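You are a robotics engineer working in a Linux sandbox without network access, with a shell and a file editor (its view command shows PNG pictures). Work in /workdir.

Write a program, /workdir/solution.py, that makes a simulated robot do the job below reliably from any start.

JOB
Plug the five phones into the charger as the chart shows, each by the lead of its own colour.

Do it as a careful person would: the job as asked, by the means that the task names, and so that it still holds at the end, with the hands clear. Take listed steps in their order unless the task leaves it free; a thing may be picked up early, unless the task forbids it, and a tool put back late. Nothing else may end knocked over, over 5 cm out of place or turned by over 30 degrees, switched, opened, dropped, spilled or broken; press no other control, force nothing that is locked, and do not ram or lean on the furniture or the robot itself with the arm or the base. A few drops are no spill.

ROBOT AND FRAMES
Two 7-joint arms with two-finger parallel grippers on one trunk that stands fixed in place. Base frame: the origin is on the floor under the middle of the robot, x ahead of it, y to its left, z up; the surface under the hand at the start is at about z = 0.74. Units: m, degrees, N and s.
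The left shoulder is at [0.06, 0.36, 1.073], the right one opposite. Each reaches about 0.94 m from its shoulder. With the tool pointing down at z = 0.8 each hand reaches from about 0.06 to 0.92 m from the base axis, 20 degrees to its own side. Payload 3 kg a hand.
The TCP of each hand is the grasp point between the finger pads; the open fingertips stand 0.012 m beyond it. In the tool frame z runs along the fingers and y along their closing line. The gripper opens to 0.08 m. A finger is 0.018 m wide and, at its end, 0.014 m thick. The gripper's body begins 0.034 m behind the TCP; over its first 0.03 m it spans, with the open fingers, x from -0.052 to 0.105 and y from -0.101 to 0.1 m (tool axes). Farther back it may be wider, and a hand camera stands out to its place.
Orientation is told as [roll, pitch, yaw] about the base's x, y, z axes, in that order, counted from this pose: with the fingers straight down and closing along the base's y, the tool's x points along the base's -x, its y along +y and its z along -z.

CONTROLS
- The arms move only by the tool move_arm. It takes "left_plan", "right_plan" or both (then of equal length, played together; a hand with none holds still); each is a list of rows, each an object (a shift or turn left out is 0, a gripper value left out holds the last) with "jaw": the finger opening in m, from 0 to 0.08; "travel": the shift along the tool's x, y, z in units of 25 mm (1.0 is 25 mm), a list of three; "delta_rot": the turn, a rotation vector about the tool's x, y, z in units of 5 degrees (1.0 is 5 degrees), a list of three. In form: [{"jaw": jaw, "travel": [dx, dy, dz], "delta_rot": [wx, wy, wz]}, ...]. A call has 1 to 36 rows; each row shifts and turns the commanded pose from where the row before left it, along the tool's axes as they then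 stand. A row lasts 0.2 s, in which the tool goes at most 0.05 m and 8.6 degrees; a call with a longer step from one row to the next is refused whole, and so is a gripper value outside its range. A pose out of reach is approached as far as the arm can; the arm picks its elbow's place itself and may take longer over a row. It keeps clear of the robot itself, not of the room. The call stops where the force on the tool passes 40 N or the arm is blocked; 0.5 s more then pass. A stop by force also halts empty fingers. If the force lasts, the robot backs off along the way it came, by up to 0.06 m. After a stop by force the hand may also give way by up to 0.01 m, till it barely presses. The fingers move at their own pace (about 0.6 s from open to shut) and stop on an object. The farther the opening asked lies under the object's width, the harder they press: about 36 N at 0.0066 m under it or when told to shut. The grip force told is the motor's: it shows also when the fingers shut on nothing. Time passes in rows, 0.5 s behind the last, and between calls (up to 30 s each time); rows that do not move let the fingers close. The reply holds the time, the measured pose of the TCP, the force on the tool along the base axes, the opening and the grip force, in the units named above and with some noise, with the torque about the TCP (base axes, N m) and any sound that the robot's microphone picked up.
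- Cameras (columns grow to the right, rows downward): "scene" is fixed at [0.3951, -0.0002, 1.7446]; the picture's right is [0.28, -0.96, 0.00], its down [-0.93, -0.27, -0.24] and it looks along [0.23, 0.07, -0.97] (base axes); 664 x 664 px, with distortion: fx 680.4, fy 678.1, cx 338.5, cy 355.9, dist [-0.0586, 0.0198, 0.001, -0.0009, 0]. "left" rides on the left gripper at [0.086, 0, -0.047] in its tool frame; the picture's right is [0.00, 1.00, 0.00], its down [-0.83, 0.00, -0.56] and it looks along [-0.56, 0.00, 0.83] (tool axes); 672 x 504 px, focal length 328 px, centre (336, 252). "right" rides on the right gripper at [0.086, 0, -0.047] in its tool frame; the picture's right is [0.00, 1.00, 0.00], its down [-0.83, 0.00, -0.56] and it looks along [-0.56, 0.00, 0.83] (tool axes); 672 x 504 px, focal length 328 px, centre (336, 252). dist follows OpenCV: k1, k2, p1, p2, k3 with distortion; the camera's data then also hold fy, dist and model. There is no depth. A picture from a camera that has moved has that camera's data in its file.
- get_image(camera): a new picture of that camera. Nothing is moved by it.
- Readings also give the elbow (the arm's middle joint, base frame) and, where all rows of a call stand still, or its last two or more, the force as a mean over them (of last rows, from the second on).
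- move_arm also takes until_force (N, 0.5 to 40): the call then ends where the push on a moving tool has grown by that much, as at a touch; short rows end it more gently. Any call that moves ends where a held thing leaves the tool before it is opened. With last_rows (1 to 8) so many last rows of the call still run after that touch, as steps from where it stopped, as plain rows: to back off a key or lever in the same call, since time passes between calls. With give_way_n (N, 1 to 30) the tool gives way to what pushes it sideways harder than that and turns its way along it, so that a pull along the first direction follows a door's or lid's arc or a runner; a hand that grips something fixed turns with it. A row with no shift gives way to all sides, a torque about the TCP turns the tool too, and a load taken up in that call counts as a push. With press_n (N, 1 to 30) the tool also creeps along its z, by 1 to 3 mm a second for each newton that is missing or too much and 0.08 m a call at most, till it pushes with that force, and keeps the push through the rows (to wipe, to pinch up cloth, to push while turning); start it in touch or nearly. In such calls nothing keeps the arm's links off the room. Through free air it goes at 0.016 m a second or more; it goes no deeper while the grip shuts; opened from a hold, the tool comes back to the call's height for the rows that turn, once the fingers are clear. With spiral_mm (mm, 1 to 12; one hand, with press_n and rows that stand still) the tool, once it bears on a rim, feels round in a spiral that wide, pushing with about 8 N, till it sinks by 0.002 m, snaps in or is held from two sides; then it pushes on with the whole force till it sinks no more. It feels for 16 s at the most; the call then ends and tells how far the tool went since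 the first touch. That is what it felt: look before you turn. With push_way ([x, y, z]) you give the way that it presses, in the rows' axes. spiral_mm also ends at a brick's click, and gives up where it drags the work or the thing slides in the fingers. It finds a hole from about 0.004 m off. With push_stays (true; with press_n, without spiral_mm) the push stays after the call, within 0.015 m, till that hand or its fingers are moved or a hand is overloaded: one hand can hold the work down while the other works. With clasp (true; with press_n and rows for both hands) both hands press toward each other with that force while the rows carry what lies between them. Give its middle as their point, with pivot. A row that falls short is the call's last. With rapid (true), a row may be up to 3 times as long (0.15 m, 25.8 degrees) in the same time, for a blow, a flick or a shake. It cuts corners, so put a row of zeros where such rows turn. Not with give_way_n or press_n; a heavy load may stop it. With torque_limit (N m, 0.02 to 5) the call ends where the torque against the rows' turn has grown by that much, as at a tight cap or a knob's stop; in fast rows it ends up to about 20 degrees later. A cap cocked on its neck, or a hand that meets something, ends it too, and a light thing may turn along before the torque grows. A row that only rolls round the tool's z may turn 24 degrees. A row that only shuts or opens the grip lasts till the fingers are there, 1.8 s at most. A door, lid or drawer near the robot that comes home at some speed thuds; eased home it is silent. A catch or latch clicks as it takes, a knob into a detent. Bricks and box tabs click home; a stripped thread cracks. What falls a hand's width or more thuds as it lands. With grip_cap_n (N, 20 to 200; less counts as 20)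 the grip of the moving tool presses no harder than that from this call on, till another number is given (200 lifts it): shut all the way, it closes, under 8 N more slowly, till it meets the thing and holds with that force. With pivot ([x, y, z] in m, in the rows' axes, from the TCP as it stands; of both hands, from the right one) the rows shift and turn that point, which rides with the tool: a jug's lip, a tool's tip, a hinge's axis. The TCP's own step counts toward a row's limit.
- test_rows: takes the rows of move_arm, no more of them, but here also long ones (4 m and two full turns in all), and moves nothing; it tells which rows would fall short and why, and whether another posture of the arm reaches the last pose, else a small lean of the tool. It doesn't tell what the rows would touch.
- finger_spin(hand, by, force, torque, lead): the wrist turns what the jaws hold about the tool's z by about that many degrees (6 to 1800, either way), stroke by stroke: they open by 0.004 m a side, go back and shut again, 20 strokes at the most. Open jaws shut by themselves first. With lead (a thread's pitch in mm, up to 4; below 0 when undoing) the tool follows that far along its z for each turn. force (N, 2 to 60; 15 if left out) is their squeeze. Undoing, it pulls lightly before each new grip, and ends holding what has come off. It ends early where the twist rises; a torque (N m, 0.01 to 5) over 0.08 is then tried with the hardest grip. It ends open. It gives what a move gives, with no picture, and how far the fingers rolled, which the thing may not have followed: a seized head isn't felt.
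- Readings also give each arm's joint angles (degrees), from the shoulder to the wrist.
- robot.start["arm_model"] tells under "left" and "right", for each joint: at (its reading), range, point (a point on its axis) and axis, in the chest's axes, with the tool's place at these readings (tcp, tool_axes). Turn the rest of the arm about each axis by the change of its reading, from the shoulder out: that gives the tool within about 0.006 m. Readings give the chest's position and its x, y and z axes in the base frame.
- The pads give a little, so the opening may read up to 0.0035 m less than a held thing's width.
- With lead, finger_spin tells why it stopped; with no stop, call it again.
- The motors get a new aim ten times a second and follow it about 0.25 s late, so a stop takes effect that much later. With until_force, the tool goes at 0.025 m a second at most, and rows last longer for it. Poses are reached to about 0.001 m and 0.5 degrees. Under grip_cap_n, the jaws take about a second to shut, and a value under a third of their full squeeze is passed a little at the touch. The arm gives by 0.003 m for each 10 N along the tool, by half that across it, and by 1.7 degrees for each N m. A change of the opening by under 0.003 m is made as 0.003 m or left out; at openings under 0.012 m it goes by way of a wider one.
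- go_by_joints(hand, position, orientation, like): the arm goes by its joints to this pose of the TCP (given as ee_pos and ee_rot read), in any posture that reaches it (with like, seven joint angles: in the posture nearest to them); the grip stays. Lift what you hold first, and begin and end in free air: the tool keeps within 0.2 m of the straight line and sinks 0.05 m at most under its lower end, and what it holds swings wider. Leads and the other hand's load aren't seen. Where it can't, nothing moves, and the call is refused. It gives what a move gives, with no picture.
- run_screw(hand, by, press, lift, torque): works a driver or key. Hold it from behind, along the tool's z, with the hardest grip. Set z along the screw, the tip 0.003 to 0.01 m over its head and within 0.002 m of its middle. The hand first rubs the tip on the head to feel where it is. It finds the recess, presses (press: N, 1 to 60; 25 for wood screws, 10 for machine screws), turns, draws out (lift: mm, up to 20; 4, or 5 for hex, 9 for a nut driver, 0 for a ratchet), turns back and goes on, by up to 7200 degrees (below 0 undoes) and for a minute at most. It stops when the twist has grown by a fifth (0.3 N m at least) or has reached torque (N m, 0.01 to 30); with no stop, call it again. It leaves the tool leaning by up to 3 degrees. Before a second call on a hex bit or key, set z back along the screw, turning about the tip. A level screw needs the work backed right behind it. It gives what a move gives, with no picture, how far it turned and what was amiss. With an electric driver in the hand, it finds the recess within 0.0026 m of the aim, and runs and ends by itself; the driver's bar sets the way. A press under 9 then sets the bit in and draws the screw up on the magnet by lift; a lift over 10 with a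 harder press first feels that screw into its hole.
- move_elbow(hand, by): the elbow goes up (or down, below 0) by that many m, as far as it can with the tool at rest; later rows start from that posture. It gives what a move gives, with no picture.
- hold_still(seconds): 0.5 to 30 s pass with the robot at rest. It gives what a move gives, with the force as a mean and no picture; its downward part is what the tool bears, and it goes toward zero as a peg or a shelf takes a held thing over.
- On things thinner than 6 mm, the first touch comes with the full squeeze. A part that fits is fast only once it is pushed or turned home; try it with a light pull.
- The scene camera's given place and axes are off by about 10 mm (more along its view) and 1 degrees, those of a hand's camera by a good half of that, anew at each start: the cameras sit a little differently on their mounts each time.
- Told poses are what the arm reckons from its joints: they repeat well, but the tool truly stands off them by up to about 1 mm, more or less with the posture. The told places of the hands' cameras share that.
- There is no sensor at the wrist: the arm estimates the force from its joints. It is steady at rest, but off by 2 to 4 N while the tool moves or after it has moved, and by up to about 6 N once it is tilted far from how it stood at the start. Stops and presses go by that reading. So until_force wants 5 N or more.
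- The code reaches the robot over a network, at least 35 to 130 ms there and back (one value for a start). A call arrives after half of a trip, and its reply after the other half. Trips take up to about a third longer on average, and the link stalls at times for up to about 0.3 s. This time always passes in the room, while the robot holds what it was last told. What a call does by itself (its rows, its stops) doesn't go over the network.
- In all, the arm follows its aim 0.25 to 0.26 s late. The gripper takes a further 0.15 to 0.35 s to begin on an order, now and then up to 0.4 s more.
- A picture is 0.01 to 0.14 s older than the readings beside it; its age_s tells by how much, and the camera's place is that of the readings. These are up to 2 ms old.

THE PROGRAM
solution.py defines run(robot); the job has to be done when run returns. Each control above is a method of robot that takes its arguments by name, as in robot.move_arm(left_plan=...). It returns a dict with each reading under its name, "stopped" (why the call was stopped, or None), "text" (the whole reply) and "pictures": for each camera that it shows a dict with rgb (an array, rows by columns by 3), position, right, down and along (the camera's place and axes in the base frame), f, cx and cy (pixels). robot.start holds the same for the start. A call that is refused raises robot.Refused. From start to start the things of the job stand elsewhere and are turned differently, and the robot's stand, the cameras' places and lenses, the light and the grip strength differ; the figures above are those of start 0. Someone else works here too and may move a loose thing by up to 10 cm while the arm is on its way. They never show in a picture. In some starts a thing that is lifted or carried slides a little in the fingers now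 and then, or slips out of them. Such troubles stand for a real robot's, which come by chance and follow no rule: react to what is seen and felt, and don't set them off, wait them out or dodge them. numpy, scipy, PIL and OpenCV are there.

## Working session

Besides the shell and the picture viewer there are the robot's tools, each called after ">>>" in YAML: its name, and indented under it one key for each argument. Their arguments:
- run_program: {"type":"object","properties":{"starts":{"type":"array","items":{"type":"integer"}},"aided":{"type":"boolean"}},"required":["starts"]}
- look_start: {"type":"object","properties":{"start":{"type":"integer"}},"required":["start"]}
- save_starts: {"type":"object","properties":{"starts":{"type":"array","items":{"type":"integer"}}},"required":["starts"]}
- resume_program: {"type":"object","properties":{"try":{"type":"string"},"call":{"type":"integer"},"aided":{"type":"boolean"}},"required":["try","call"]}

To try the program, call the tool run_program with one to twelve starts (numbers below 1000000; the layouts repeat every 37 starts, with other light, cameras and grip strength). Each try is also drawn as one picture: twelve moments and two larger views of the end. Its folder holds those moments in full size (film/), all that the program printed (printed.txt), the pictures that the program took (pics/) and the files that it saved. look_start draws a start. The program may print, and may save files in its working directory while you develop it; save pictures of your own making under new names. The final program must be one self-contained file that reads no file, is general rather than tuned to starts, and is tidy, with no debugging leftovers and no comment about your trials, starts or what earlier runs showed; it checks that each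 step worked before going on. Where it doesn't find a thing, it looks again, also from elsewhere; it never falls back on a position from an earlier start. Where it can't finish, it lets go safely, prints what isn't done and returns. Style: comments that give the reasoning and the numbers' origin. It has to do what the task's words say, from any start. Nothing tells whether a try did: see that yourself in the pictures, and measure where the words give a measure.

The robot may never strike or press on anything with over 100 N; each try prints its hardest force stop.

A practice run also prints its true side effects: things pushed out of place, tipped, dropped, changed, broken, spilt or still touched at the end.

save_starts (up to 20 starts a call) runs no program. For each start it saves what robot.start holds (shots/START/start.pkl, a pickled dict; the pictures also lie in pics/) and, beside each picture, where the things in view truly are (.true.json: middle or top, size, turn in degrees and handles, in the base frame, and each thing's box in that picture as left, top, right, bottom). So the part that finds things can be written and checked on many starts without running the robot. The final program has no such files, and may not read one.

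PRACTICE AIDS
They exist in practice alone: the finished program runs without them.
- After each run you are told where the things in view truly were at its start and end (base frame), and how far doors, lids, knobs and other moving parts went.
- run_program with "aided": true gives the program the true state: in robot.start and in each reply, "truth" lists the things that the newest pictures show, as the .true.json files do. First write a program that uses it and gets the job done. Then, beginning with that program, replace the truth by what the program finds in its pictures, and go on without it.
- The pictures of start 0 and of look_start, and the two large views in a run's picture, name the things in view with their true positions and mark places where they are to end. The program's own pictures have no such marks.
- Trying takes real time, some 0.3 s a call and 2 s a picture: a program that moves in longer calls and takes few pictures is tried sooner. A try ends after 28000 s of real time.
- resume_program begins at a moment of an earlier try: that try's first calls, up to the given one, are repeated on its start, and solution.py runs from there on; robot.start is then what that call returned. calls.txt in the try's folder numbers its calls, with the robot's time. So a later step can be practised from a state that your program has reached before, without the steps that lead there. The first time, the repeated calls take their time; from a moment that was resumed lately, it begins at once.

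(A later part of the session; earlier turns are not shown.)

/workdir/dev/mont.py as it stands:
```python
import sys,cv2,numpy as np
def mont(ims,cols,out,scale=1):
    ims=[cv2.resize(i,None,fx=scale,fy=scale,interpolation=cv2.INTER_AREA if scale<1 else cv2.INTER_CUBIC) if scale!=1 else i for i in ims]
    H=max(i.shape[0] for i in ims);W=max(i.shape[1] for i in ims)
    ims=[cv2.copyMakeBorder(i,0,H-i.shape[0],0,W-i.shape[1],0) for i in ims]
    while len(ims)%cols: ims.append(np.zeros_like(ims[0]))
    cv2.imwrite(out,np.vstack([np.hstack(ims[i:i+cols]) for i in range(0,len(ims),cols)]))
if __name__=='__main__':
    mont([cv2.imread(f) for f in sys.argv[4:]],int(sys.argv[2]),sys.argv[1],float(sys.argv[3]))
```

>>> run_program:
  starts: [232,233,234,235,236,237,238,239,240]
  aided: false

```text
start 232: the program ran to its end; ended at 946 s after 473 calls; force stops 0; side effects: none; picture: runs/056_start232/film.png
truly, at the start (base frame, m): red charging lead middle [0.526, 0.146, 0.742]; red small plug middle [0.649, 0.204, 0.744], turned -78.0 degrees; red large plug middle [0.662, 0.141, 0.744], turned -78.0 degrees; yellow charging lead middle [0.446, -0.045, 0.742]; yellow small plug middle [0.581, -0.037, 0.744], turned -100.0 degrees; yellow large plug middle [0.57, -0.1, 0.744], turned -100.0 degrees; green charging lead middle [0.491, -0.146, 0.742]; green small plug middle [0.628, -0.107, 0.744], turned -83.0 degrees; green large plug middle [0.617, -0.166, 0.744], turned -88.0 degrees; blue charging lead middle [0.558, -0.193, 0.745]; blue small plug middle [0.626, -0.089, 0.75], turned -26.0 degrees; blue large plug middle [0.693, -0.186, 0.744], turned -88.0 degrees; white charging lead middle [0.585, -0.292, 0.743]; white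 small plug middle [0.678, -0.391, 0.744], turned -123.0 degrees; white large plug middle [0.713, -0.337, 0.744], turned -121.0 degrees; boxed battery middle [0.649, 0.36, 0.748], turned -90.0 degrees
truly, at the end (base frame, m): red charging lead middle [0.611, 0.031, 0.757]; red small plug middle [0.726, 0.157, 0.774], turned -90.0 degrees; red large plug middle [0.727, -0.095, 0.774], turned -90.0 degrees; yellow charging lead middle [0.607, -0.044, 0.756]; yellow small plug middle [0.726, 0.073, 0.774], turned -90.0 degrees; yellow large plug middle [0.727, -0.156, 0.774], turned -90.0 degrees; green charging lead middle [0.599, -0.068, 0.753]; green small plug middle [0.726, -0.011, 0.774], turned -90.0 degrees; green large plug middle [0.727, -0.126, 0.774], turned -90.0 degrees; blue charging lead middle [0.599, -0.275, 0.755]; blue small plug middle [0.726, -0.301, 0.774], turned -90.0 degrees; blue large plug middle [0.727, -0.216, 0.774], turned -90.0 degrees; white charging lead middle [0.603, -0.285, 0.758]; white small plug middle [0.726, -0.385, 0.774], turned -90.0 degrees; white large plug middle [0.727, -0.186, 0.774], turned -90.0 degrees; brown box right side middle [0.593, 0.482, 0.741], turned to 0.0 degrees (shut 90.0, open 0.0)
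truly, parts that move: brown box right front ear turns from 90 (shut) to 0 (open) degrees: -0 at the start, -0 to -0 on the way, -0 at the end; brown box right side turns from 90 (shut) to 0 (open) degrees: 0 at the start, 0 to 0 on the way, 0 at the end
All five phones are plugged in as the chart shows.

start 233: the program ran to its end; ended at 765 s after 420 calls; force stops 0; side effects: none; picture: runs/056_start233/film.png
truly, at the start (base frame, m): red charging lead middle [0.477, 0.213, 0.743]; red small plug middle [0.612, 0.211, 0.744], turned -105.0 degrees; red large plug middle [0.596, 0.149, 0.745], turned -105.0 degrees; yellow charging lead middle [0.585, 0.146, 0.742]; yellow small plug middle [0.721, 0.143, 0.744], turned -105.0 degrees; yellow large plug middle [0.705, 0.081, 0.744], turned -105.0 degrees; green charging lead middle [0.544, -0.011, 0.742]; green small plug middle [0.677, 0.01, 0.744], turned -95.0 degrees; green large plug middle [0.672, -0.054, 0.744], turned -95.0 degrees; blue charging lead middle [0.595, -0.147, 0.742]; blue small plug middle [0.683, -0.25, 0.744], turned -126.0 degrees; blue large plug middle [0.721, -0.198, 0.744], turned -126.0 degrees; white charging lead middle [0.543, -0.39, 0.742]; white small plug middle [0.675, -0.358, 0.744], turned -63.0 degrees; white large plug middle [0.646, -0.301, 0.744], turned -63.0 degrees
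truly, at the end (base frame, m): red charging lead middle [0.61, 0.082, 0.757]; red small plug middle [0.726, 0.207, 0.774], turned -90.0 degrees; red large plug middle [0.726, -0.045, 0.774], turned -90.0 degrees; yellow charging lead middle [0.607, 0.009, 0.757]; yellow small plug middle [0.726, 0.123, 0.774], turned -90.0 degrees; yellow large plug middle [0.726, -0.106, 0.774], turned -90.0 degrees; green charging lead middle [0.598, -0.018, 0.754]; green small plug middle [0.726, 0.039, 0.774], turned -90.0 degrees; green large plug middle [0.727, -0.076, 0.774], turned -90.0 degrees; blue charging lead middle [0.598, -0.222, 0.756]; blue small plug middle [0.726, -0.251, 0.774], turned -90.0 degrees; blue large plug middle [0.727, -0.166, 0.774], turned -90.0 degrees; white charging lead middle [0.603, -0.233, 0.757]; white small plug middle [0.726, -0.335, 0.774], turned -90.0 degrees; white large plug middle [0.727, -0.136, 0.774], turned -90.0 degrees; boxed battery middle [0.649, 0.41, 0.748], turned -90.0 degrees
truly, parts that move: brown box right side turns from 90 (shut) to 0 (open) degrees: 0 at the start, 0 to 0 on the way, 0 at the end
All five phones are plugged in as the chart shows.

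start 234: the program ran to its end; ended at 746 s after 400 calls; force stops 0; side effects: none; picture: runs/056_start234/film.png
truly, at the start (base frame, m): red charging lead middle [0.485, 0.252, 0.742]; red small plug middle [0.594, 0.333, 0.744], turned -67.0 degrees; red large plug middle [0.619, 0.274, 0.744], turned -67.0 degrees; yellow charging lead middle [0.482, 0.1, 0.742]; yellow small plug middle [0.601, 0.164, 0.744], turned -76.0 degrees; yellow large plug middle [0.617, 0.102, 0.744], turned -76.0 degrees; green charging lead middle [0.527, -0.005, 0.742]; green small plug middle [0.651, 0.048, 0.744], turned -80.0 degrees; green large plug middle [0.662, -0.015, 0.744], turned -80.0 degrees; blue charging lead middle [0.501, -0.118, 0.742]; blue small plug middle [0.637, -0.123, 0.744], turned -78.0 degrees; blue large plug middle [0.623, -0.06, 0.744], turned -78.0 degrees; white charging lead middle [0.418, -0.153, 0.741]; white small plug middle [0.555, -0.166, 0.744], turned -82.0 degrees; white large plug middle [0.543, -0.103, 0.744], turned -80.0 degrees; phone screen middle [0.619, -0.518, 0.751], turned -90.0 degrees
truly, at the end (base frame, m): red charging lead middle [0.61, 0.181, 0.759]; red small plug middle [0.726, 0.307, 0.774], turned -90.0 degrees; red large plug middle [0.726, 0.054, 0.775], turned -91.0 degrees; yellow charging lead middle [0.607, 0.109, 0.758]; yellow small plug middle [0.726, 0.223, 0.774], turned -90.0 degrees; yellow large plug middle [0.726, -0.006, 0.774], turned -90.0 degrees; green charging lead middle [0.598, 0.084, 0.755]; green small plug middle [0.726, 0.139, 0.774], turned -90.0 degrees; green large plug middle [0.726, 0.024, 0.774], turned -90.0 degrees; blue charging lead middle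 [0.596, -0.107, 0.757]; blue small plug middle [0.726, -0.151, 0.774], turned -90.0 degrees; blue large plug middle [0.727, -0.066, 0.774], turned -90.0 degrees; white charging lead middle [0.603, -0.137, 0.756]; white small plug middle [0.726, -0.235, 0.774], turned -90.0 degrees; white large plug middle [0.727, -0.036, 0.774], turned -90.0 degrees; phone body middle [0.527, -0.518, 0.748], turned -90.0 degrees
All five phones are plugged in as the chart shows.

start 235: the program ran to its end; ended at 862 s after 460 calls; force stops 0; side effects: none; picture: runs/056_start235/film.png
truly, at the start (base frame, m): red charging lead middle [0.589, 0.154, 0.742]; red small plug middle [0.722, 0.18, 0.744], turned -92.0 degrees; red large plug middle [0.72, 0.116, 0.744], turned -92.0 degrees; yellow charging lead middle [0.472, -0.078, 0.742]; yellow small plug middle [0.564, 0.022, 0.744], turned -56.0 degrees; yellow large plug middle [0.6, -0.031, 0.744], turned -56.0 degrees; green charging lead middle [0.523, -0.174, 0.743]; green small plug middle [0.626, -0.086, 0.744], turned -61.0 degrees; green large plug middle [0.654, -0.143, 0.744], turned -67.0 degrees; blue charging lead middle [0.517, -0.249, 0.743]; blue small plug middle [0.645, -0.295, 0.744], turned -97.0 degrees; blue large plug middle [0.651, -0.232, 0.744], turned -94.0 degrees; white charging lead middle [0.595, -0.334, 0.742]; white small plug middle [0.692, -0.326, 0.744], turned -109.0 degrees; white large plug middle [0.714, -0.265, 0.744], turned -109.0 degrees; boxed battery middle [0.649, 0.36, 0.748], turned -90.0 degrees
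truly, at the end (base frame, m): red charging lead middle [0.611, 0.031, 0.757]; red small plug middle [0.726, 0.157, 0.774], turned -90.0 degrees; red large plug middle [0.727, -0.096, 0.774], turned -90.0 degrees; yellow charging lead middle [0.607, -0.041, 0.757]; yellow small plug middle [0.726, 0.073, 0.774], turned -90.0 degrees; yellow large plug middle [0.727, -0.156, 0.774], turned -90.0 degrees; green charging lead middle [0.603, -0.095, 0.755]; green small plug middle [0.726, -0.011, 0.774], turned -90.0 degrees; green large plug middle [0.727, -0.126, 0.774], turned -90.0 degrees; blue charging lead middle [0.613, -0.217, 0.752]; blue small plug middle [0.726, -0.301, 0.774], turned -90.0 degrees; blue large plug middle [0.726, -0.216, 0.773], turned -90.0 degrees; white charging lead middle [0.621, -0.321, 0.758]; white small plug middle [0.726, -0.385, 0.774], turned -90.0 degrees; white large plug middle [0.726, -0.186, 0.774], turned -90.0 degrees; boxed battery middle [0.649, 0.36, 0.748], turned -90.0 degrees
truly, parts that move: brown box right front ear turns from 90 (shut) to 0 (open) degrees: -0 at the start, -0 to -0 on the way, -0 at the end
All five phones are plugged in as the chart shows.

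start 236: the program ran to its end; ended at 795 s after 431 calls; force stops 1, the hardest at 40 N; side effects: none; picture: runs/056_start236/film.png
truly, at the start (base frame, m): red charging lead middle [0.545, 0.231, 0.743]; red small plug middle [0.657, 0.304, 0.744], turned -71.0 degrees; red large plug middle [0.679, 0.248, 0.745], turned -75.0 degrees; yellow charging lead middle [0.594, 0.201, 0.744]; yellow small plug middle [0.717, 0.145, 0.744], turned -128.0 degrees; yellow large plug middle [0.678, 0.094, 0.744], turned -128.0 degrees; green charging lead middle [0.543, 0.014, 0.742]; green small plug middle [0.675, -0.012, 0.744], turned -114.0 degrees; green large plug middle [0.649, -0.07, 0.744], turned -114.0 degrees; blue charging lead middle [0.592, -0.184, 0.742]; blue small plug middle [0.717, -0.247, 0.744], turned -90.0 degrees; blue large plug middle [0.717, -0.183, 0.744], turned -90.0 degrees; white charging lead middle [0.515, -0.313, 0.742]; white small plug middle [0.65, -0.297, 0.744], turned -70.0 degrees; white large plug middle [0.628, -0.237, 0.744], turned -70.0 degrees; phone screen middle [0.619, -0.568, 0.751], turned -90.0 degrees
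truly, at the end (base frame, m): red charging lead middle [0.611, 0.131, 0.757]; red small plug middle [0.726, 0.257, 0.774], turned -90.0 degrees; red large plug middle [0.727, 0.004, 0.774], turned -90.0 degrees; yellow charging lead middle [0.607, 0.059, 0.757]; yellow small plug middle [0.726, 0.173, 0.774], turned -90.0 degrees; yellow large plug middle [0.726, -0.056, 0.774], turned -90.0 degrees; green charging lead middle [0.598, 0.034, 0.754]; green small plug middle [0.726, 0.089, 0.774], turned -90.0 degrees; green large plug middle [0.726, -0.026, 0.774], turned -89.0 degrees; blue charging lead middle [0.601, -0.133, 0.757]; blue small plug middle [0.726, -0.201, 0.774], turned -90.0 degrees; blue large plug middle [0.726, -0.116, 0.774], turned -90.0 degrees; white charging lead middle [0.603, -0.187, 0.755]; white small plug middle [0.726, -0.285, 0.774], turned -90.0 degrees; white large plug middle [0.726, -0.086, 0.774], turned -90.0 degrees; phone body middle [0.527, -0.568, 0.748], turned -90.0 degrees
All five phones are plugged in as the chart shows.

start 237: the program ran to its end; ended at 779 s after 415 calls; force stops 0; side effects: none; picture: runs/056_start237/film.png
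truly, at the start (base frame, m): red charging lead middle [0.594, 0.111, 0.744]; red small plug middle [0.692, 0.203, 0.744], turned -63.0 degrees; red large plug middle [0.726, 0.148, 0.745], turned -62.0 degrees; yellow charging lead middle [0.616, 0.086, 0.743]; yellow small plug middle [0.751, 0.109, 0.744], turned -96.0 degrees; yellow large plug middle [0.745, 0.04, 0.744], turned -92.0 degrees; green charging lead middle [0.631, -0.121, 0.742]; green small plug middle [0.75, -0.058, 0.744], turned -75.0 degrees; green large plug middle [0.766, -0.119, 0.744], turned -75.0 degrees; blue charging lead middle [0.56, -0.265, 0.742]; blue small plug middle [0.691, -0.234, 0.744], turned -63.0 degrees; blue large plug middle [0.662, -0.177, 0.744], turned -63.0 degrees; white charging lead middle [0.514, -0.416, 0.742]; white small plug middle [0.649, -0.403, 0.744], turned -71.0 degrees; white large plug middle [0.629, -0.342, 0.744], turned -71.0 degrees; boxed battery middle [0.699, 0.36, 0.748], turned -90.0 degrees
truly, at the end (base frame, m): red charging lead middle [0.661, 0.032, 0.757]; red small plug middle [0.776, 0.157, 0.774], turned -90.0 degrees; red large plug middle [0.777, -0.095, 0.774], turned -90.0 degrees; yellow charging lead middle [0.657, -0.04, 0.757]; yellow small plug middle [0.776, 0.073, 0.774], turned -90.0 degrees; yellow large plug middle [0.777, -0.156, 0.774], turned -90.0 degrees; green charging lead middle [0.648, -0.066, 0.755]; green small plug middle [0.776, -0.011, 0.774], turned -90.0 degrees; green large plug middle [0.776, -0.125, 0.774], turned -90.0 degrees; blue charging lead middle [0.647, -0.264, 0.755]; blue small plug middle [0.776, -0.301, 0.774], turned -90.0 degrees; blue large plug middle [0.777, -0.216, 0.774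], turned -90.0 degrees; white charging lead middle [0.653, -0.286, 0.758]; white small plug middle [0.776, -0.385, 0.774], turned -90.0 degrees; white large plug middle [0.777, -0.186, 0.774], turned -90.0 degrees; brown box right side middle [0.643, 0.482, 0.741], turned to 0.0 degrees (shut 90.0, open 0.0)
truly, parts that move: brown box right front ear turns from 90 (shut) to 0 (open) degrees: -0 at the start, -0 to -0 on the way, -0 at the end; brown box inner wall turns from 90 (shut) to 0 (open) degrees: -0 at the start, -0 to -0 on the way, -0 at the end; brown box right side turns from 90 (shut) to 0 (open) degrees: 0 at the start, 0 to 0 on the way, 0 at the end
The small yellow plug has slipped in the fingers, or out of them.
All five phones are plugged in as the chart shows.

start 238: the program ran to its end; ended at 806 s after 436 calls; force stops 0; side effects: none; picture: runs/056_start238/film.png
truly, at the start (base frame, m): red charging lead middle [0.425, 0.194, 0.742]; red small plug middle [0.561, 0.185, 0.744], turned -107.0 degrees; red large plug middle [0.542, 0.124, 0.744], turned -107.0 degrees; yellow charging lead middle [0.39, 0.023, 0.742]; yellow small plug middle [0.522, -0.006, 0.744], turned -117.0 degrees; yellow large plug middle [0.494, -0.064, 0.744], turned -115.0 degrees; green charging lead middle [0.535, 0.005, 0.742]; green small plug middle [0.668, -0.025, 0.744], turned -116.0 degrees; green large plug middle [0.638, -0.082, 0.744], turned -117.0 degrees; blue charging lead middle [0.497, -0.155, 0.742]; blue small plug middle [0.624, -0.205, 0.744], turned -98.0 degrees; blue large plug middle [0.632, -0.141, 0.744], turned -98.0 degrees; white charging lead middle [0.461, -0.231, 0.742]; white small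 plug middle [0.573, -0.309, 0.744], turned -111.0 degrees; white large plug middle [0.596, -0.249, 0.744], turned -111.0 degrees; charging chart middle [0.93, -0.028, 0.847], turned -86.0 degrees
truly, at the end (base frame, m): red charging lead middle [0.56, 0.081, 0.759]; red small plug middle [0.676, 0.207, 0.774], turned -90.0 degrees; red large plug middle [0.676, -0.045, 0.775], turned -90.0 degrees; yellow charging lead middle [0.557, 0.01, 0.756]; yellow small plug middle [0.676, 0.123, 0.774], turned -90.0 degrees; yellow large plug middle [0.677, -0.106, 0.774], turned -90.0 degrees; green charging lead middle [0.547, -0.02, 0.756]; green small plug middle [0.676, 0.039, 0.774], turned -90.0 degrees; green large plug middle [0.677, -0.076, 0.774], turned -90.0 degrees; blue charging lead middle [0.547, -0.206, 0.756]; blue small plug middle [0.676, -0.251, 0.774], turned -90.0 degrees; blue large plug middle [0.677, -0.166, 0.774], turned -90.0 degrees; white charging lead middle [0.553, -0.237, 0.759]; white small plug middle [0.676, -0.335, 0.774], turned -90.0 degrees; white large plug middle [0.676, -0.136, 0.775], turned -89.0 degrees; boxed battery middle [0.599, 0.41, 0.748], turned -90.0 degrees
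All five phones are plugged in as the chart shows.

start 239: the program ran to its end; ended at 790 s after 431 calls; force stops 1, the hardest at 40 N; side effects: none; picture: runs/056_start239/film.png
truly, at the start (base frame, m): red charging lead middle [0.523, 0.229, 0.743]; red small plug middle [0.645, 0.175, 0.744], turned -126.0 degrees; red large plug middle [0.611, 0.123, 0.744], turned -128.0 degrees; yellow charging lead middle [0.631, 0.181, 0.742]; yellow small plug middle [0.763, 0.164, 0.744], turned -114.0 degrees; yellow large plug middle [0.746, 0.102, 0.744], turned -113.0 degrees; green charging lead middle [0.62, -0.013, 0.742]; green small plug middle [0.736, 0.058, 0.744], turned -72.0 degrees; green large plug middle [0.756, -0.003, 0.744], turned -72.0 degrees; blue charging lead middle [0.538, -0.192, 0.743]; blue small plug middle [0.662, -0.2, 0.744], turned -75.0 degrees; blue large plug middle [0.671, -0.134, 0.744], turned -78.0 degrees; white charging lead middle [0.523, -0.276, 0.743]; white small plug middle [0.661, -0.337, 0.744], turned -105.0 degrees; white large plug middle [0.64, -0.271, 0.744], turned -108.0 degrees; boxed battery middle [0.699, 0.41, 0.748], turned -90.0 degrees
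truly, at the end (base frame, m): red charging lead middle [0.628, 0.036, 0.764]; red large plug middle [0.776, -0.045, 0.774], turned 88.0 degrees; yellow charging lead middle [0.656, 0.02, 0.756]; yellow small plug middle [0.776, 0.123, 0.774], turned -90.0 degrees; yellow large plug middle [0.776, -0.105, 0.774], turned -94.0 degrees; green charging lead middle [0.648, -0.023, 0.754]; green small plug middle [0.776, 0.039, 0.774], turned -90.0 degrees; green large plug middle [0.776, -0.076, 0.774], turned -88.0 degrees; blue charging lead middle [0.648, -0.222, 0.755]; blue small plug middle [0.776, -0.251, 0.774], turned -90.0 degrees; blue large plug middle [0.776, -0.166, 0.774], turned -89.0 degrees; white charging lead middle [0.653, -0.231, 0.757]; white small plug middle [0.776, -0.335, 0.774], turned -90.0 degrees; white large plug middle [0.776, -0.135, 0.774], turned -93.0 degrees; brown box right front ear middle [0.563, 0.532, 0.741], turned to -0.0 degrees (shut 90.0, open 0.0); brown box right side middle [0.643, 0.532, 0.741], turned to 0.0 degrees (shut 90.0, open 0.0)
truly, parts that move: brown box right front ear turns from 90 (shut) to 0 (open) degrees: -0 at the start, -0 to -0 on the way, -0 at the end; brown box right side turns from 90 (shut) to 0 (open) degrees: 0 at the start, 0 to 0 on the way, 0 at the end
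The fingers did not get hold of the small red plug.
Not done: no loose plug can be seen and taken. Plugs that are not in: red small.

start 240: the program ran to its end; ended at 869 s after 470 calls; force stops 0; side effects: none; picture: runs/056_start240/film.png
truly, at the start (base frame, m): red charging lead middle [0.604, 0.229, 0.742]; red small plug middle [0.721, 0.298, 0.744], turned -73.0 degrees; red large plug middle [0.74, 0.236, 0.744], turned -73.0 degrees; yellow charging lead middle [0.527, 0.061, 0.743]; yellow small plug middle [0.621, 0.159, 0.744], turned -57.0 degrees; yellow large plug middle [0.655, 0.105, 0.745], turned -57.0 degrees; green charging lead middle [0.602, 0.122, 0.744]; green small plug middle [0.731, 0.084, 0.744], turned -126.0 degrees; green large plug middle [0.693, 0.032, 0.744], turned -126.0 degrees; blue charging lead middle [0.612, 0.029, 0.743]; blue small plug middle [0.701, -0.072, 0.744], turned -125.0 degrees; blue large plug middle [0.738, -0.02, 0.744], turned -125.0 degrees; white charging lead middle [0.567, -0.26, 0.742]; white small plug middle [0.702, -0.277, 0.744], turned -84.0 degrees; white large plug middle [0.695, -0.213, 0.744], turned -84.0 degrees; boxed battery middle [0.699, 0.51, 0.748], turned -90.0 degrees
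truly, at the end (base frame, m): red charging lead middle [0.661, 0.181, 0.757]; red small plug middle [0.776, 0.307, 0.774], turned -90.0 degrees; red large plug middle [0.777, 0.054, 0.774], turned -90.0 degrees; yellow charging lead middle [0.659, 0.103, 0.757]; yellow small plug middle [0.776, 0.223, 0.774], turned -90.0 degrees; yellow large plug middle [0.776, -0.006, 0.775], turned -89.0 degrees; green charging lead middle [0.651, 0.09, 0.756]; green small plug middle [0.776, 0.139, 0.774], turned -90.0 degrees; green large plug middle [0.776, 0.024, 0.775], turned -91.0 degrees; blue charging lead middle [0.648, -0.113, 0.754]; blue small plug middle [0.776, -0.151, 0.774], turned -90.0 degrees; blue large plug middle [0.777, -0.066, 0.774], turned -90.0 degrees; white charging lead middle [0.653, -0.133, 0.755]; white small plug middle [0.776, -0.235, 0.774], turned -90.0 degrees; white large plug middle [0.776, -0.036, 0.773], turned -90.0 degrees; phone body middle [0.577, -0.518, 0.748], turned -90.0 degrees
truly, parts that move: brown box right front ear turns from 90 (shut) to 0 (open) degrees: -0 at the start, -0 to -0 on the way, -0 at the end
All five phones are plugged in as the chart shows.
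```

```bash
cd /workdir; ls runs/056_start239/pics/*.png | wc -l; ls runs/056_start239/pics/*_left.png | xargs -n1 basename | tr '\n' ' '; grep -v "move_arm$\|get_image$" runs/056_start239/calls.txt | head; grep -v "move_arm$\|get_image$" runs/056_start236/calls.txt | head -5; ls runs/056_start239; python3 dev/mont.py v/a.png 5 0.5 $(ls runs/056_start239/pics/*_left.png | tail -n +8 | head -25)
```

```text
95
000_left.png 005_left.png 007_left.png 009_left.png 023_left.png 025_left.png 027_left.png 030_left.png 032_left.png 050_left.png 058_left.png 088_left.png 113_left.png 116_left.png 136_left.png 142_left.png 156_left.png 162_left.png 176_left.png 181_left.png 192_left.png 198_left.png 215_left.png 242_left.png 271_left.png 303_left.png 331_left.png 340_left.png 354_left.png 359_left.png 361_left.png 375_left.png 385_left.png 397_left.png 403_left.png 409_left.png 411_left.png 423_left.png 428_left.png 430_left.png 443_left.png 447_left.png 458_left.png 460_left.png 472_left.png 474_left.png 478_left.png calls.txt
film
film.png
pics
printed.txt
solution.py
```

View /workdir/v/a.png

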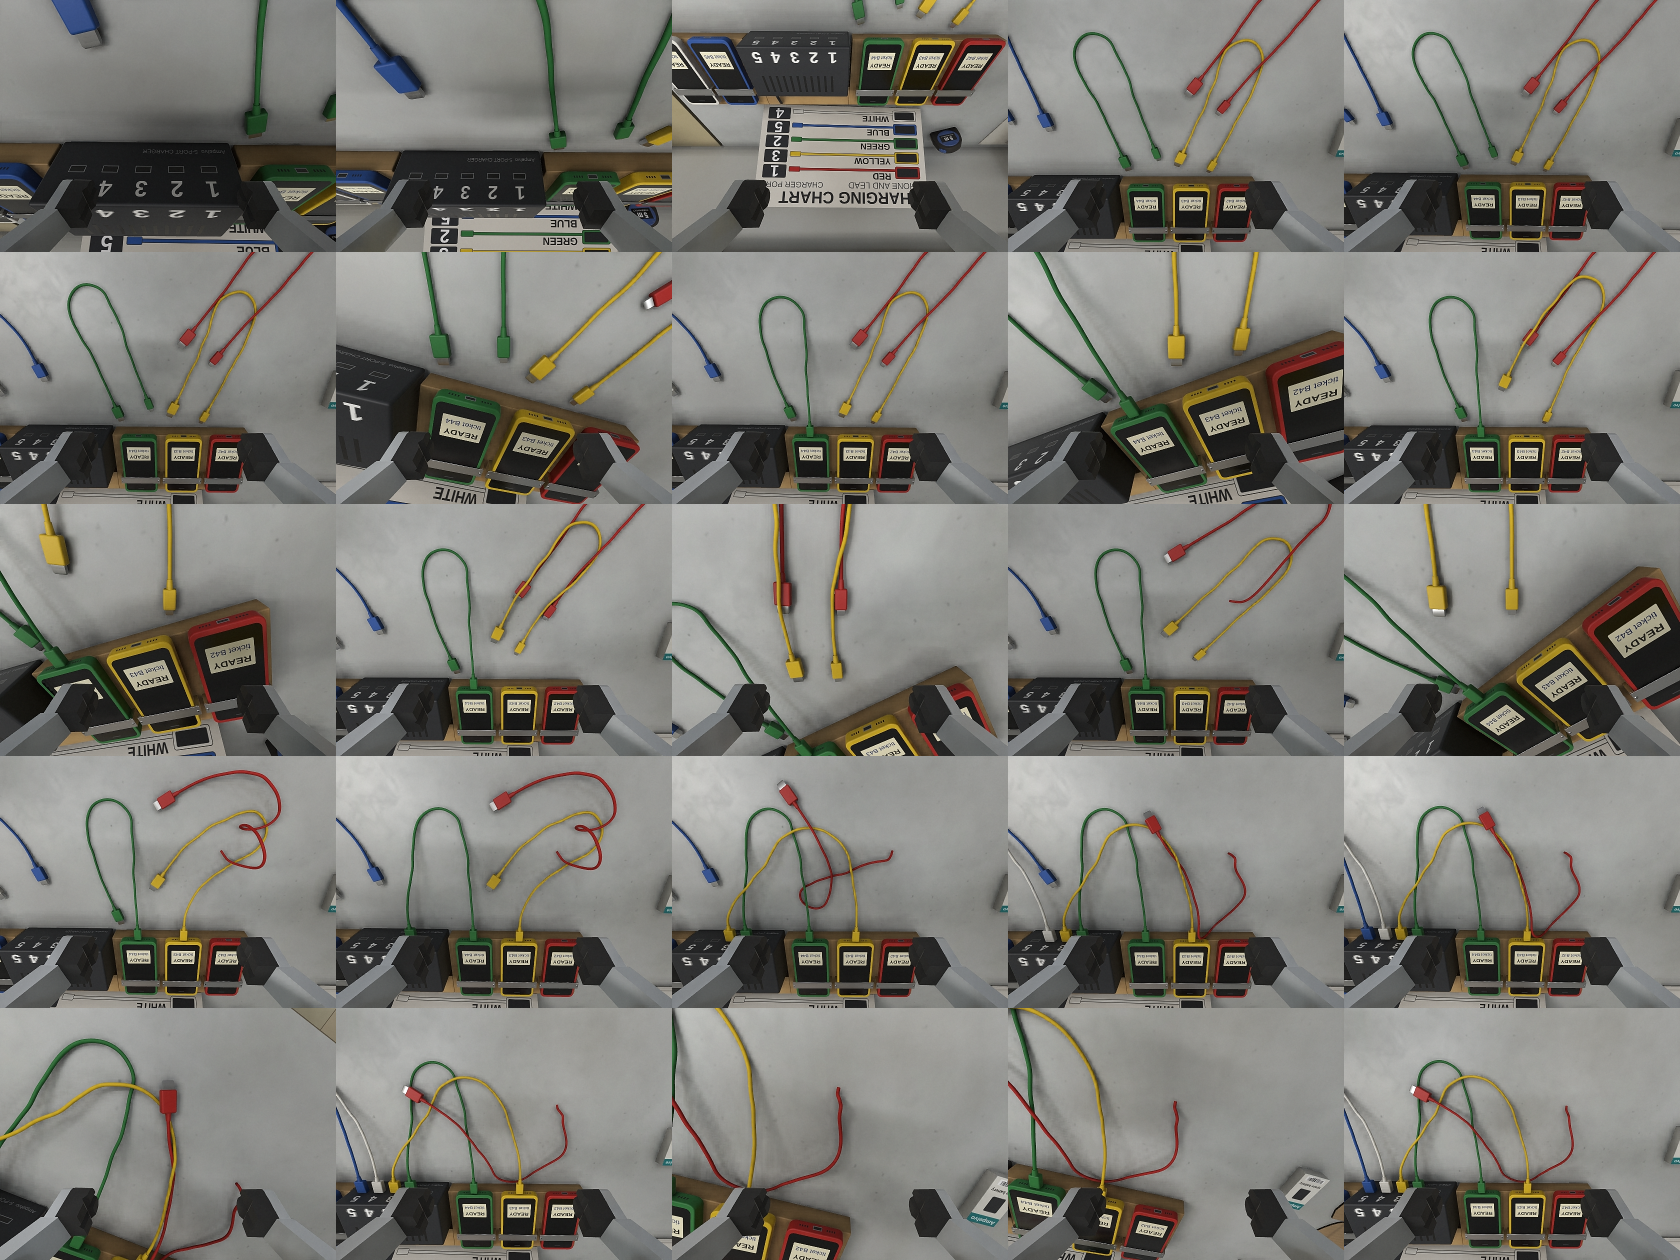

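```bash
cd /workdir; cat -n runs/056_start239/calls.txt | sed -n 140,182p | awk '{printf "%s %s %s | ", $2,$3,$5}'; echo; ls runs/056_start239/pics/ | grep png | sed -n '28,42p' | tr '\n' ' '; cat runs/056_start239/printed.txt; python3 dev/mont.py v/a.png 2 1.0 runs/056_start239/pics/{176,181,192,198}_left.png; cat runs/056_start239/pics/181_left.json
```

```text
140 260.6 move_arm | 141 262.4 move_arm | 142 263.8 move_arm | 143 265.8 move_arm | 144 265.9 get_image | 145 269.1 move_arm | 146 269.2 get_image | 147 274.5 move_arm | 148 276.5 move_arm | 149 276.6 get_image | 150 278.9 move_arm | 151 281.4 move_arm | 152 283.6 move_arm | 153 285.4 move_arm | 154 288.0 move_arm | 155 290.7 move_arm | 156 292.5 move_arm | 157 293.9 move_arm | 158 296.1 move_arm | 159 296.2 get_image | 160 299.4 move_arm | 161 299.6 get_image | 162 303.9 move_arm | 163 306.1 move_arm | 164 306.2 get_image | 165 308.3 move_arm | 166 311.0 move_arm | 167 313.0 move_arm | 168 314.6 move_arm | 169 316.2 move_arm | 170 318.4 move_arm | 171 320.2 move_arm | 172 322.2 move_arm | 173 323.4 move_arm | 174 327.7 move_arm | 175 330.3 move_arm | 176 332.1 move_arm | 177 333.3 move_arm | 178 335.4 move_arm | 179 335.4 get_image | 180 337.9 move_arm | 181 338.0 get_image | 182 343.3 move_arm | 
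110_right.png 113_left.png 116_left.png 136_left.png 138_right.png 142_left.png 156_left.png 158_right.png 162_left.png 176_left.png 178_right.png 181_left.png 192_left.png 195_right.png 198_left.png The fingers did not get hold of the small red plug.
Not done: no loose plug can be seen and taken. Plugs that are not in: red small.
{"position": [0.6172, 0.1907, 0.9221], "right": [0.5339, 0.8455, -0.0042], "down": [0.7993, -0.5032, 0.3284], "along": [0.2756, -0.1787, -0.9446], "f": 327.5, "cx": 336.0, "cy": 252.0, "age_s": 0.028}
```

View /workdir/v/a.png

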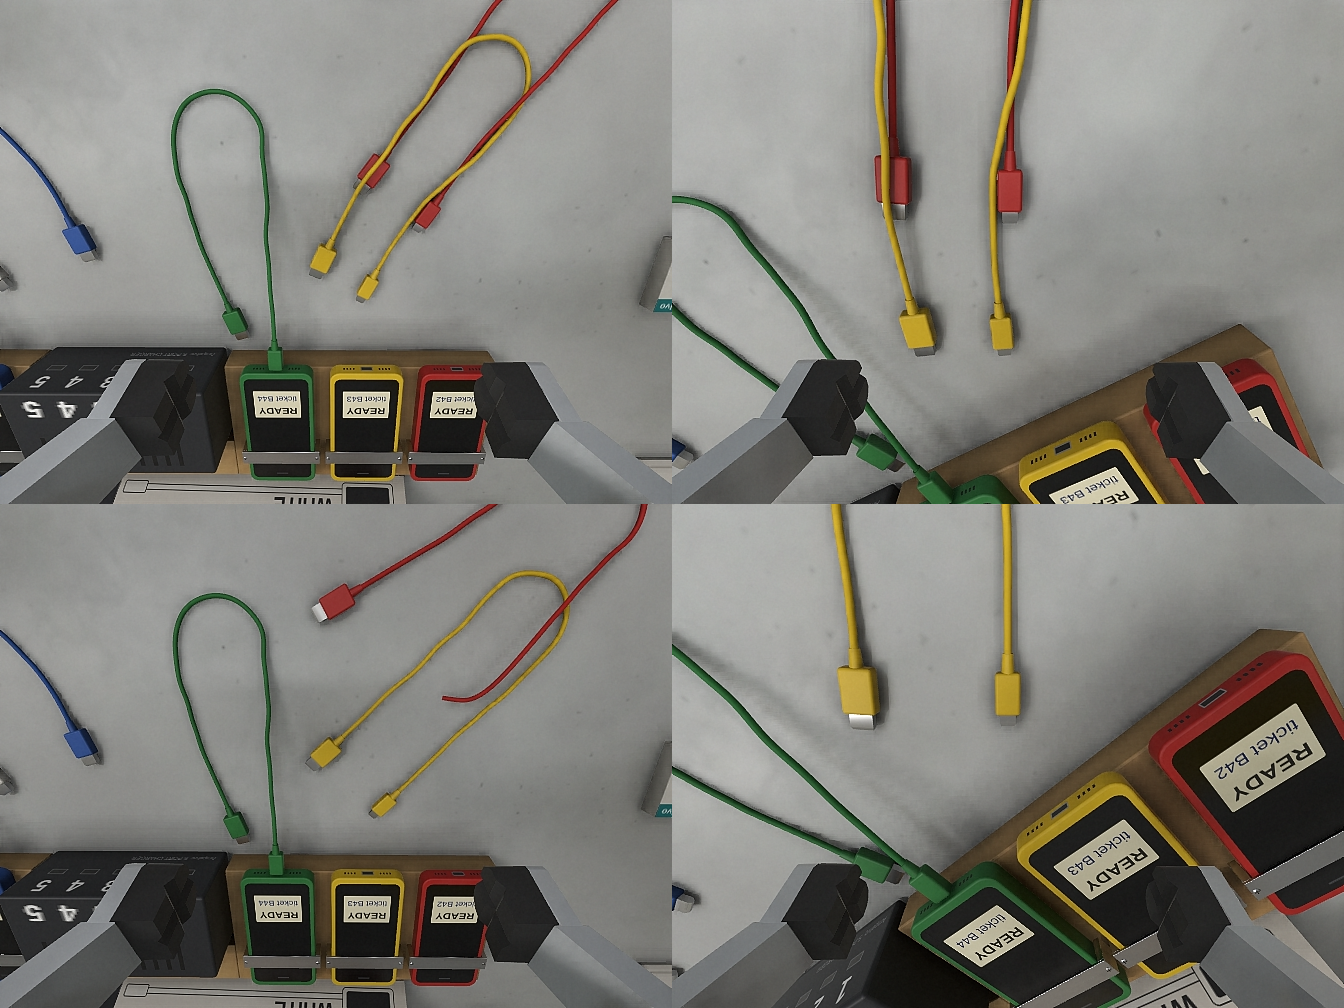

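```bash
cd /workdir; ls runs/056_start239/film; cat > solution.py <<'E'
import numpy as np
def show(robot,label,r):
    t=[(x['name'][:12],np.round(x['centre'],4).tolist(),x['tilt']) for x in robot.get_image(camera='left').get('truth',[]) if x['name'] in('red small plug','red large plug')]
    print(label,r['clock'],r['left_ee_pos'],r['left_ee_rot'],r['left_finger_gap'],r['left_grasp_force'],r['left_wrist_force'],r.get('stopped'),t)
def run(robot):
    show(robot,'start',robot.start)
    show(robot,'grip',robot.move_arm(left_plan=[{'jaw':0.0},{},{}]))
    show(robot,'press',robot.move_arm(left_plan=[{}]*10,press_n=12))
    show(robot,'open',robot.move_arm(left_plan=[{'jaw':0.02},{},{}]))
    show(robot,'up',robot.move_arm(left_plan=[{'travel':[0,0,-0.3]}]*10))
E
```

```text
00_0s.png
01_36s.png
02_60s.png
03_102s.png
04_132s.png
05_190s.png
06_239s.png
07_330s.png
08_414s.png
09_579s.png
10_682s.png
11_790s.png
```

>>> resume_program:
  try: "056_start239"
  call: 152
  aided: true

```text
start 239: the program ran to its end; ended at 293 s after 9 calls; force stops 0; side effects: none; picture: runs/057_start239/film.png
truly, at the start (base frame, m): red charging lead middle [0.523, 0.229, 0.743]; red small plug middle [0.645, 0.175, 0.744], turned -126.0 degrees; red large plug middle [0.611, 0.123, 0.744], turned -128.0 degrees; yellow charging lead middle [0.631, 0.181, 0.742]; yellow small plug middle [0.763, 0.164, 0.744], turned -114.0 degrees; yellow large plug middle [0.746, 0.102, 0.744], turned -113.0 degrees; green charging lead middle [0.62, -0.013, 0.742]; green small plug middle [0.736, 0.058, 0.744], turned -72.0 degrees; green large plug middle [0.756, -0.003, 0.744], turned -72.0 degrees; blue charging lead middle [0.538, -0.192, 0.743];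 blue small plug middle [0.662, -0.2, 0.744], turned -75.0 degrees; blue large plug middle [0.671, -0.134, 0.744], turned -78.0 degrees; white charging lead middle [0.523, -0.276, 0.743]; white small plug middle [0.661, -0.337, 0.744], turned -105.0 degrees; white large plug middle [0.64, -0.271, 0.744], turned -108.0 degrees; boxed battery middle [0.699, 0.41, 0.748], turned -90.0 degrees
truly, at the end (base frame, m): red charging lead middle [0.525, 0.225, 0.743]; red small plug middle [0.652, 0.172, 0.744], turned -123.0 degrees; red large plug middle [0.611, 0.123, 0.744], turned -127.0 degrees; yellow charging lead middle [0.594, 0.172, 0.746]; yellow small plug middle [0.716, 0.118, 0.744], turned -121.0 degrees; yellow large plug middle [0.689, 0.081, 0.745], turned -114.0 degrees; green charging lead middle [0.638, 0.004, 0.749]; green small plug middle [0.776, 0.039, 0.774], turned -90.0 degrees; green large plug middle [0.756, -0.003, 0.744], turned -72.0 degrees; blue charging lead middle [0.609, -0.239, 0.749]; blue small plug middle [0.776, -0.251, 0.774], turned -90.0 degrees; blue large plug middle [0.672, -0.134, 0.744], turned -74.0 degrees; white charging lead middle [0.623, -0.33, 0.75]; white small plug middle [0.776, -0.335, 0.774], turned -90.0 degrees; white large plug middle [0.703, -0.225, 0.744], turned -62.0 degrees; boxed battery middle [0.699, 0.41, 0.748], turned -90.0 degrees
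truly, parts that move: brown box right front ear turns from 90 (shut) to 0 (open) degrees: -0 at the start, -0 to -0 on the way, -0 at the end
start 283.6 [0.6397, 0.1763, 0.7588] [-0.2, -10.0, -32.3] 0.0201 0.1 [-0.1, 0.4, 2.5] None [('red small pl', [0.647, 0.172, 0.744], 90), ('red large pl', [0.611, 0.123, 0.744], 90)]
grip 285.3 [0.6397, 0.1763, 0.7589] [-0.2, -10.0, -32.3] 0.0121 28.5 [-0.5, 0.1, 2.9] None [('red small pl', [0.647, 0.172, 0.744], 90), ('red large pl', [0.611, 0.123, 0.744], 90)]
press 288.1 [0.6409, 0.1757, 0.7583] [-0.2, -10.1, -32.3] 0.0121 27.8 [-2.6, 2.3, 11.2] None [('red small pl', [0.649, 0.171, 0.744], 90), ('red large pl', [0.611, 0.123, 0.744], 90)]
open 290.2 [0.6409, 0.1759, 0.7584] [-0.2, -10.0, -32.3] 0.0201 0.0 [-0.2, 0.1, 3.0] None [('red small pl', [0.652, 0.172, 0.744], 90), ('red large pl', [0.611, 0.123, 0.744], 90)]
up 293.0 [0.6289, 0.1827, 0.828] [-0.3, -9.9, -32.3] 0.0201 0.1 [-1.0, 0.2, -0.2] None [('red small pl', [0.652, 0.172, 0.744], 90), ('red large pl', [0.611, 0.123, 0.744], 90)]
```

```bash
cd /workdir; cp dev/final_v8.py solution.py
```

```text
(no output)
```

```bash
cd /workdir; cat > solution.py <<'E'
import numpy as np
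def show(robot,label,r):
    t=[(x['name'][:12],np.round(x['centre'],4).tolist(),x['tilt']) for x in robot.get_image(camera='left').get('truth',[]) if x['name'] in('red small plug','red large plug')]
    print(label,r['clock'],r['left_ee_pos'],r['left_ee_rot'],r['left_finger_gap'],r['left_grasp_force'],r['left_wrist_force'],r.get('stopped'),t)
def run(robot):
    print(robot.start['text'][:500])
    show(robot,'start',robot.start)
    show(robot,'open',robot.move_arm(left_plan=[{'jaw':0.02},{},{}]))
    show(robot,'up',robot.move_arm(left_plan=[{'travel':[0,0,-0.3]}]*10))
E
```

```text
(no output)
```

>>> resume_program:
  try: "056_start239"
  call: 154
  aided: true

```text
start 239: the program ran to its end; ended at 293 s after 5 calls; force stops 0; side effects: none; picture: runs/058_start239/film.png
truly, at the start (base frame, m): red charging lead middle [0.523, 0.229, 0.743]; red small plug middle [0.645, 0.175, 0.744], turned -126.0 degrees; red large plug middle [0.611, 0.123, 0.744], turned -128.0 degrees; yellow charging lead middle [0.631, 0.181, 0.742]; yellow small plug middle [0.763, 0.164, 0.744], turned -114.0 degrees; yellow large plug middle [0.746, 0.102, 0.744], turned -113.0 degrees; green charging lead middle [0.62, -0.013, 0.742]; green small plug middle [0.736, 0.058, 0.744], turned -72.0 degrees; green large plug middle [0.756, -0.003, 0.744], turned -72.0 degrees; blue charging lead middle [0.538, -0.192, 0.743]; blue small plug middle [0.662, -0.2, 0.744], turned -75.0 degrees; blue large plug middle [0.671, -0.134, 0.744], turned -78.0 degrees; white charging lead middle [0.523, -0.276, 0.743]; white small plug middle [0.661, -0.337, 0.744], turned -105.0 degrees; white large plug middle [0.64, -0.271, 0.744], turned -108.0 degrees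; boxed battery middle [0.699, 0.41, 0.748], turned -90.0 degrees
truly, at the end (base frame, m): red charging lead middle [0.521, 0.229, 0.745]; red large plug middle [0.547, 0.079, 0.744], turned -161.0 degrees; yellow charging lead middle [0.608, 0.194, 0.742]; yellow small plug middle [0.725, 0.126, 0.744], turned -138.0 degrees; yellow large plug middle [0.68, 0.08, 0.744], turned -137.0 degrees; green charging lead middle [0.638, 0.004, 0.749]; green small plug middle [0.776, 0.039, 0.774], turned -90.0 degrees; green large plug middle [0.756, -0.003, 0.744], turned -72.0 degrees; blue charging lead middle [0.609, -0.239, 0.749]; blue small plug middle [0.776, -0.251, 0.774], turned -90.0 degrees; blue large plug middle [0.672, -0.134, 0.744], turned -74.0 degrees; white charging lead middle [0.623, -0.33, 0.75]; white small plug middle [0.776, -0.335, 0.774], turned -90.0 degrees; white large plug middle [0.703, -0.225, 0.744], turned -62.0 degrees; boxed battery middle [0.699, 0.41, 0.748], turned -90.0 degrees; phone body middle [0.577, -0.618, 0.748], turned -90.0 degrees
clock: 288.0
left_ee_pos: [0.6407, 0.1759, 0.7539]
left_ee_rot: [-0.1, -9.9, -32.3]
left_wrist_force: [-2.9, 3.0, 9.7]
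left_mean force: [-2.57, 2.33, 8.96]
left_ft_torque: [0.26, 0.16, -0.06]
left_finger_gap: 0.0
left_grasp_force: 21.3
left_joint angles: [10.1, 39.5, 6.5, 118.0, -4.7, 13.3, -13.0]
left_elbow: [0.3189, 0.3049, 1.2651]
right_ee_pos: [0.4516, -0.4205, 1.0009]
right_ee_rot: [0.1, 0.0, 0.3]
right_wrist_force: [-0.6, -0.7, -0.3]
right_mean force: [-0.58, -0.81, -0.27]
right_ft_torque:
start 288.0 [0.6407, 0.1759, 0.7539] [-0.1, -9.9, -32.3] 0.0 21.3 [-2.9, 3.0, 9.7] None [('red small pl', [0.627, 0.185, 0.701], 0), ('red large pl', [0.54, 0.08, 0.745], 89)]
open 290.6 [0.6406, 0.176, 0.754] [-0.2, -10.0, -32.3] 0.0201 0.1 [0.7, 0.8, 3.4] None [('red small pl', [0.626, 0.185, 0.701], 0), ('red large pl', [0.547, 0.078, 0.744], 90)]
up 293.3 [0.629, 0.1823, 0.8239] [-0.2, -10.0, -32.3] 0.0201 0.1 [0.1, -0.1, 0.7] None [('red small pl', [0.627, 0.185, 0.701], 0), ('red large pl', [0.547, 0.079, 0.744], 90)]
```

```bash
cd /workdir; cp dev/final_v8.py solution.py
```

```text
(no output)
```

```bash
cd /workdir; grep -B4 "STOP" runs/0[2345]*/log.txt | grep -v probe | cut -c6-170 | tail -70; ls -d runs/0[2345]*/log.txt | wc -l
```

```text
054_start192/log.txt-  near large [-0.079  0.272] -21.5 0.97 pitch 15
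054_start192/log.txt-  near small [-0.055  0.331] -20.75 0.96 pitch 15
054_start192/log.txt-  grasp True [-0.058  0.333] 0.0 -10 1.2 0.013 0.0
054_start192/log.txt-  down [ 0.104 -0.334  0.248] None
054_start192/log.txt:  STOP stopped in row 1 (left hand): the force on the tool passed its limit at 40 N (the readings [-0.06   0.333  0.015]
116
```

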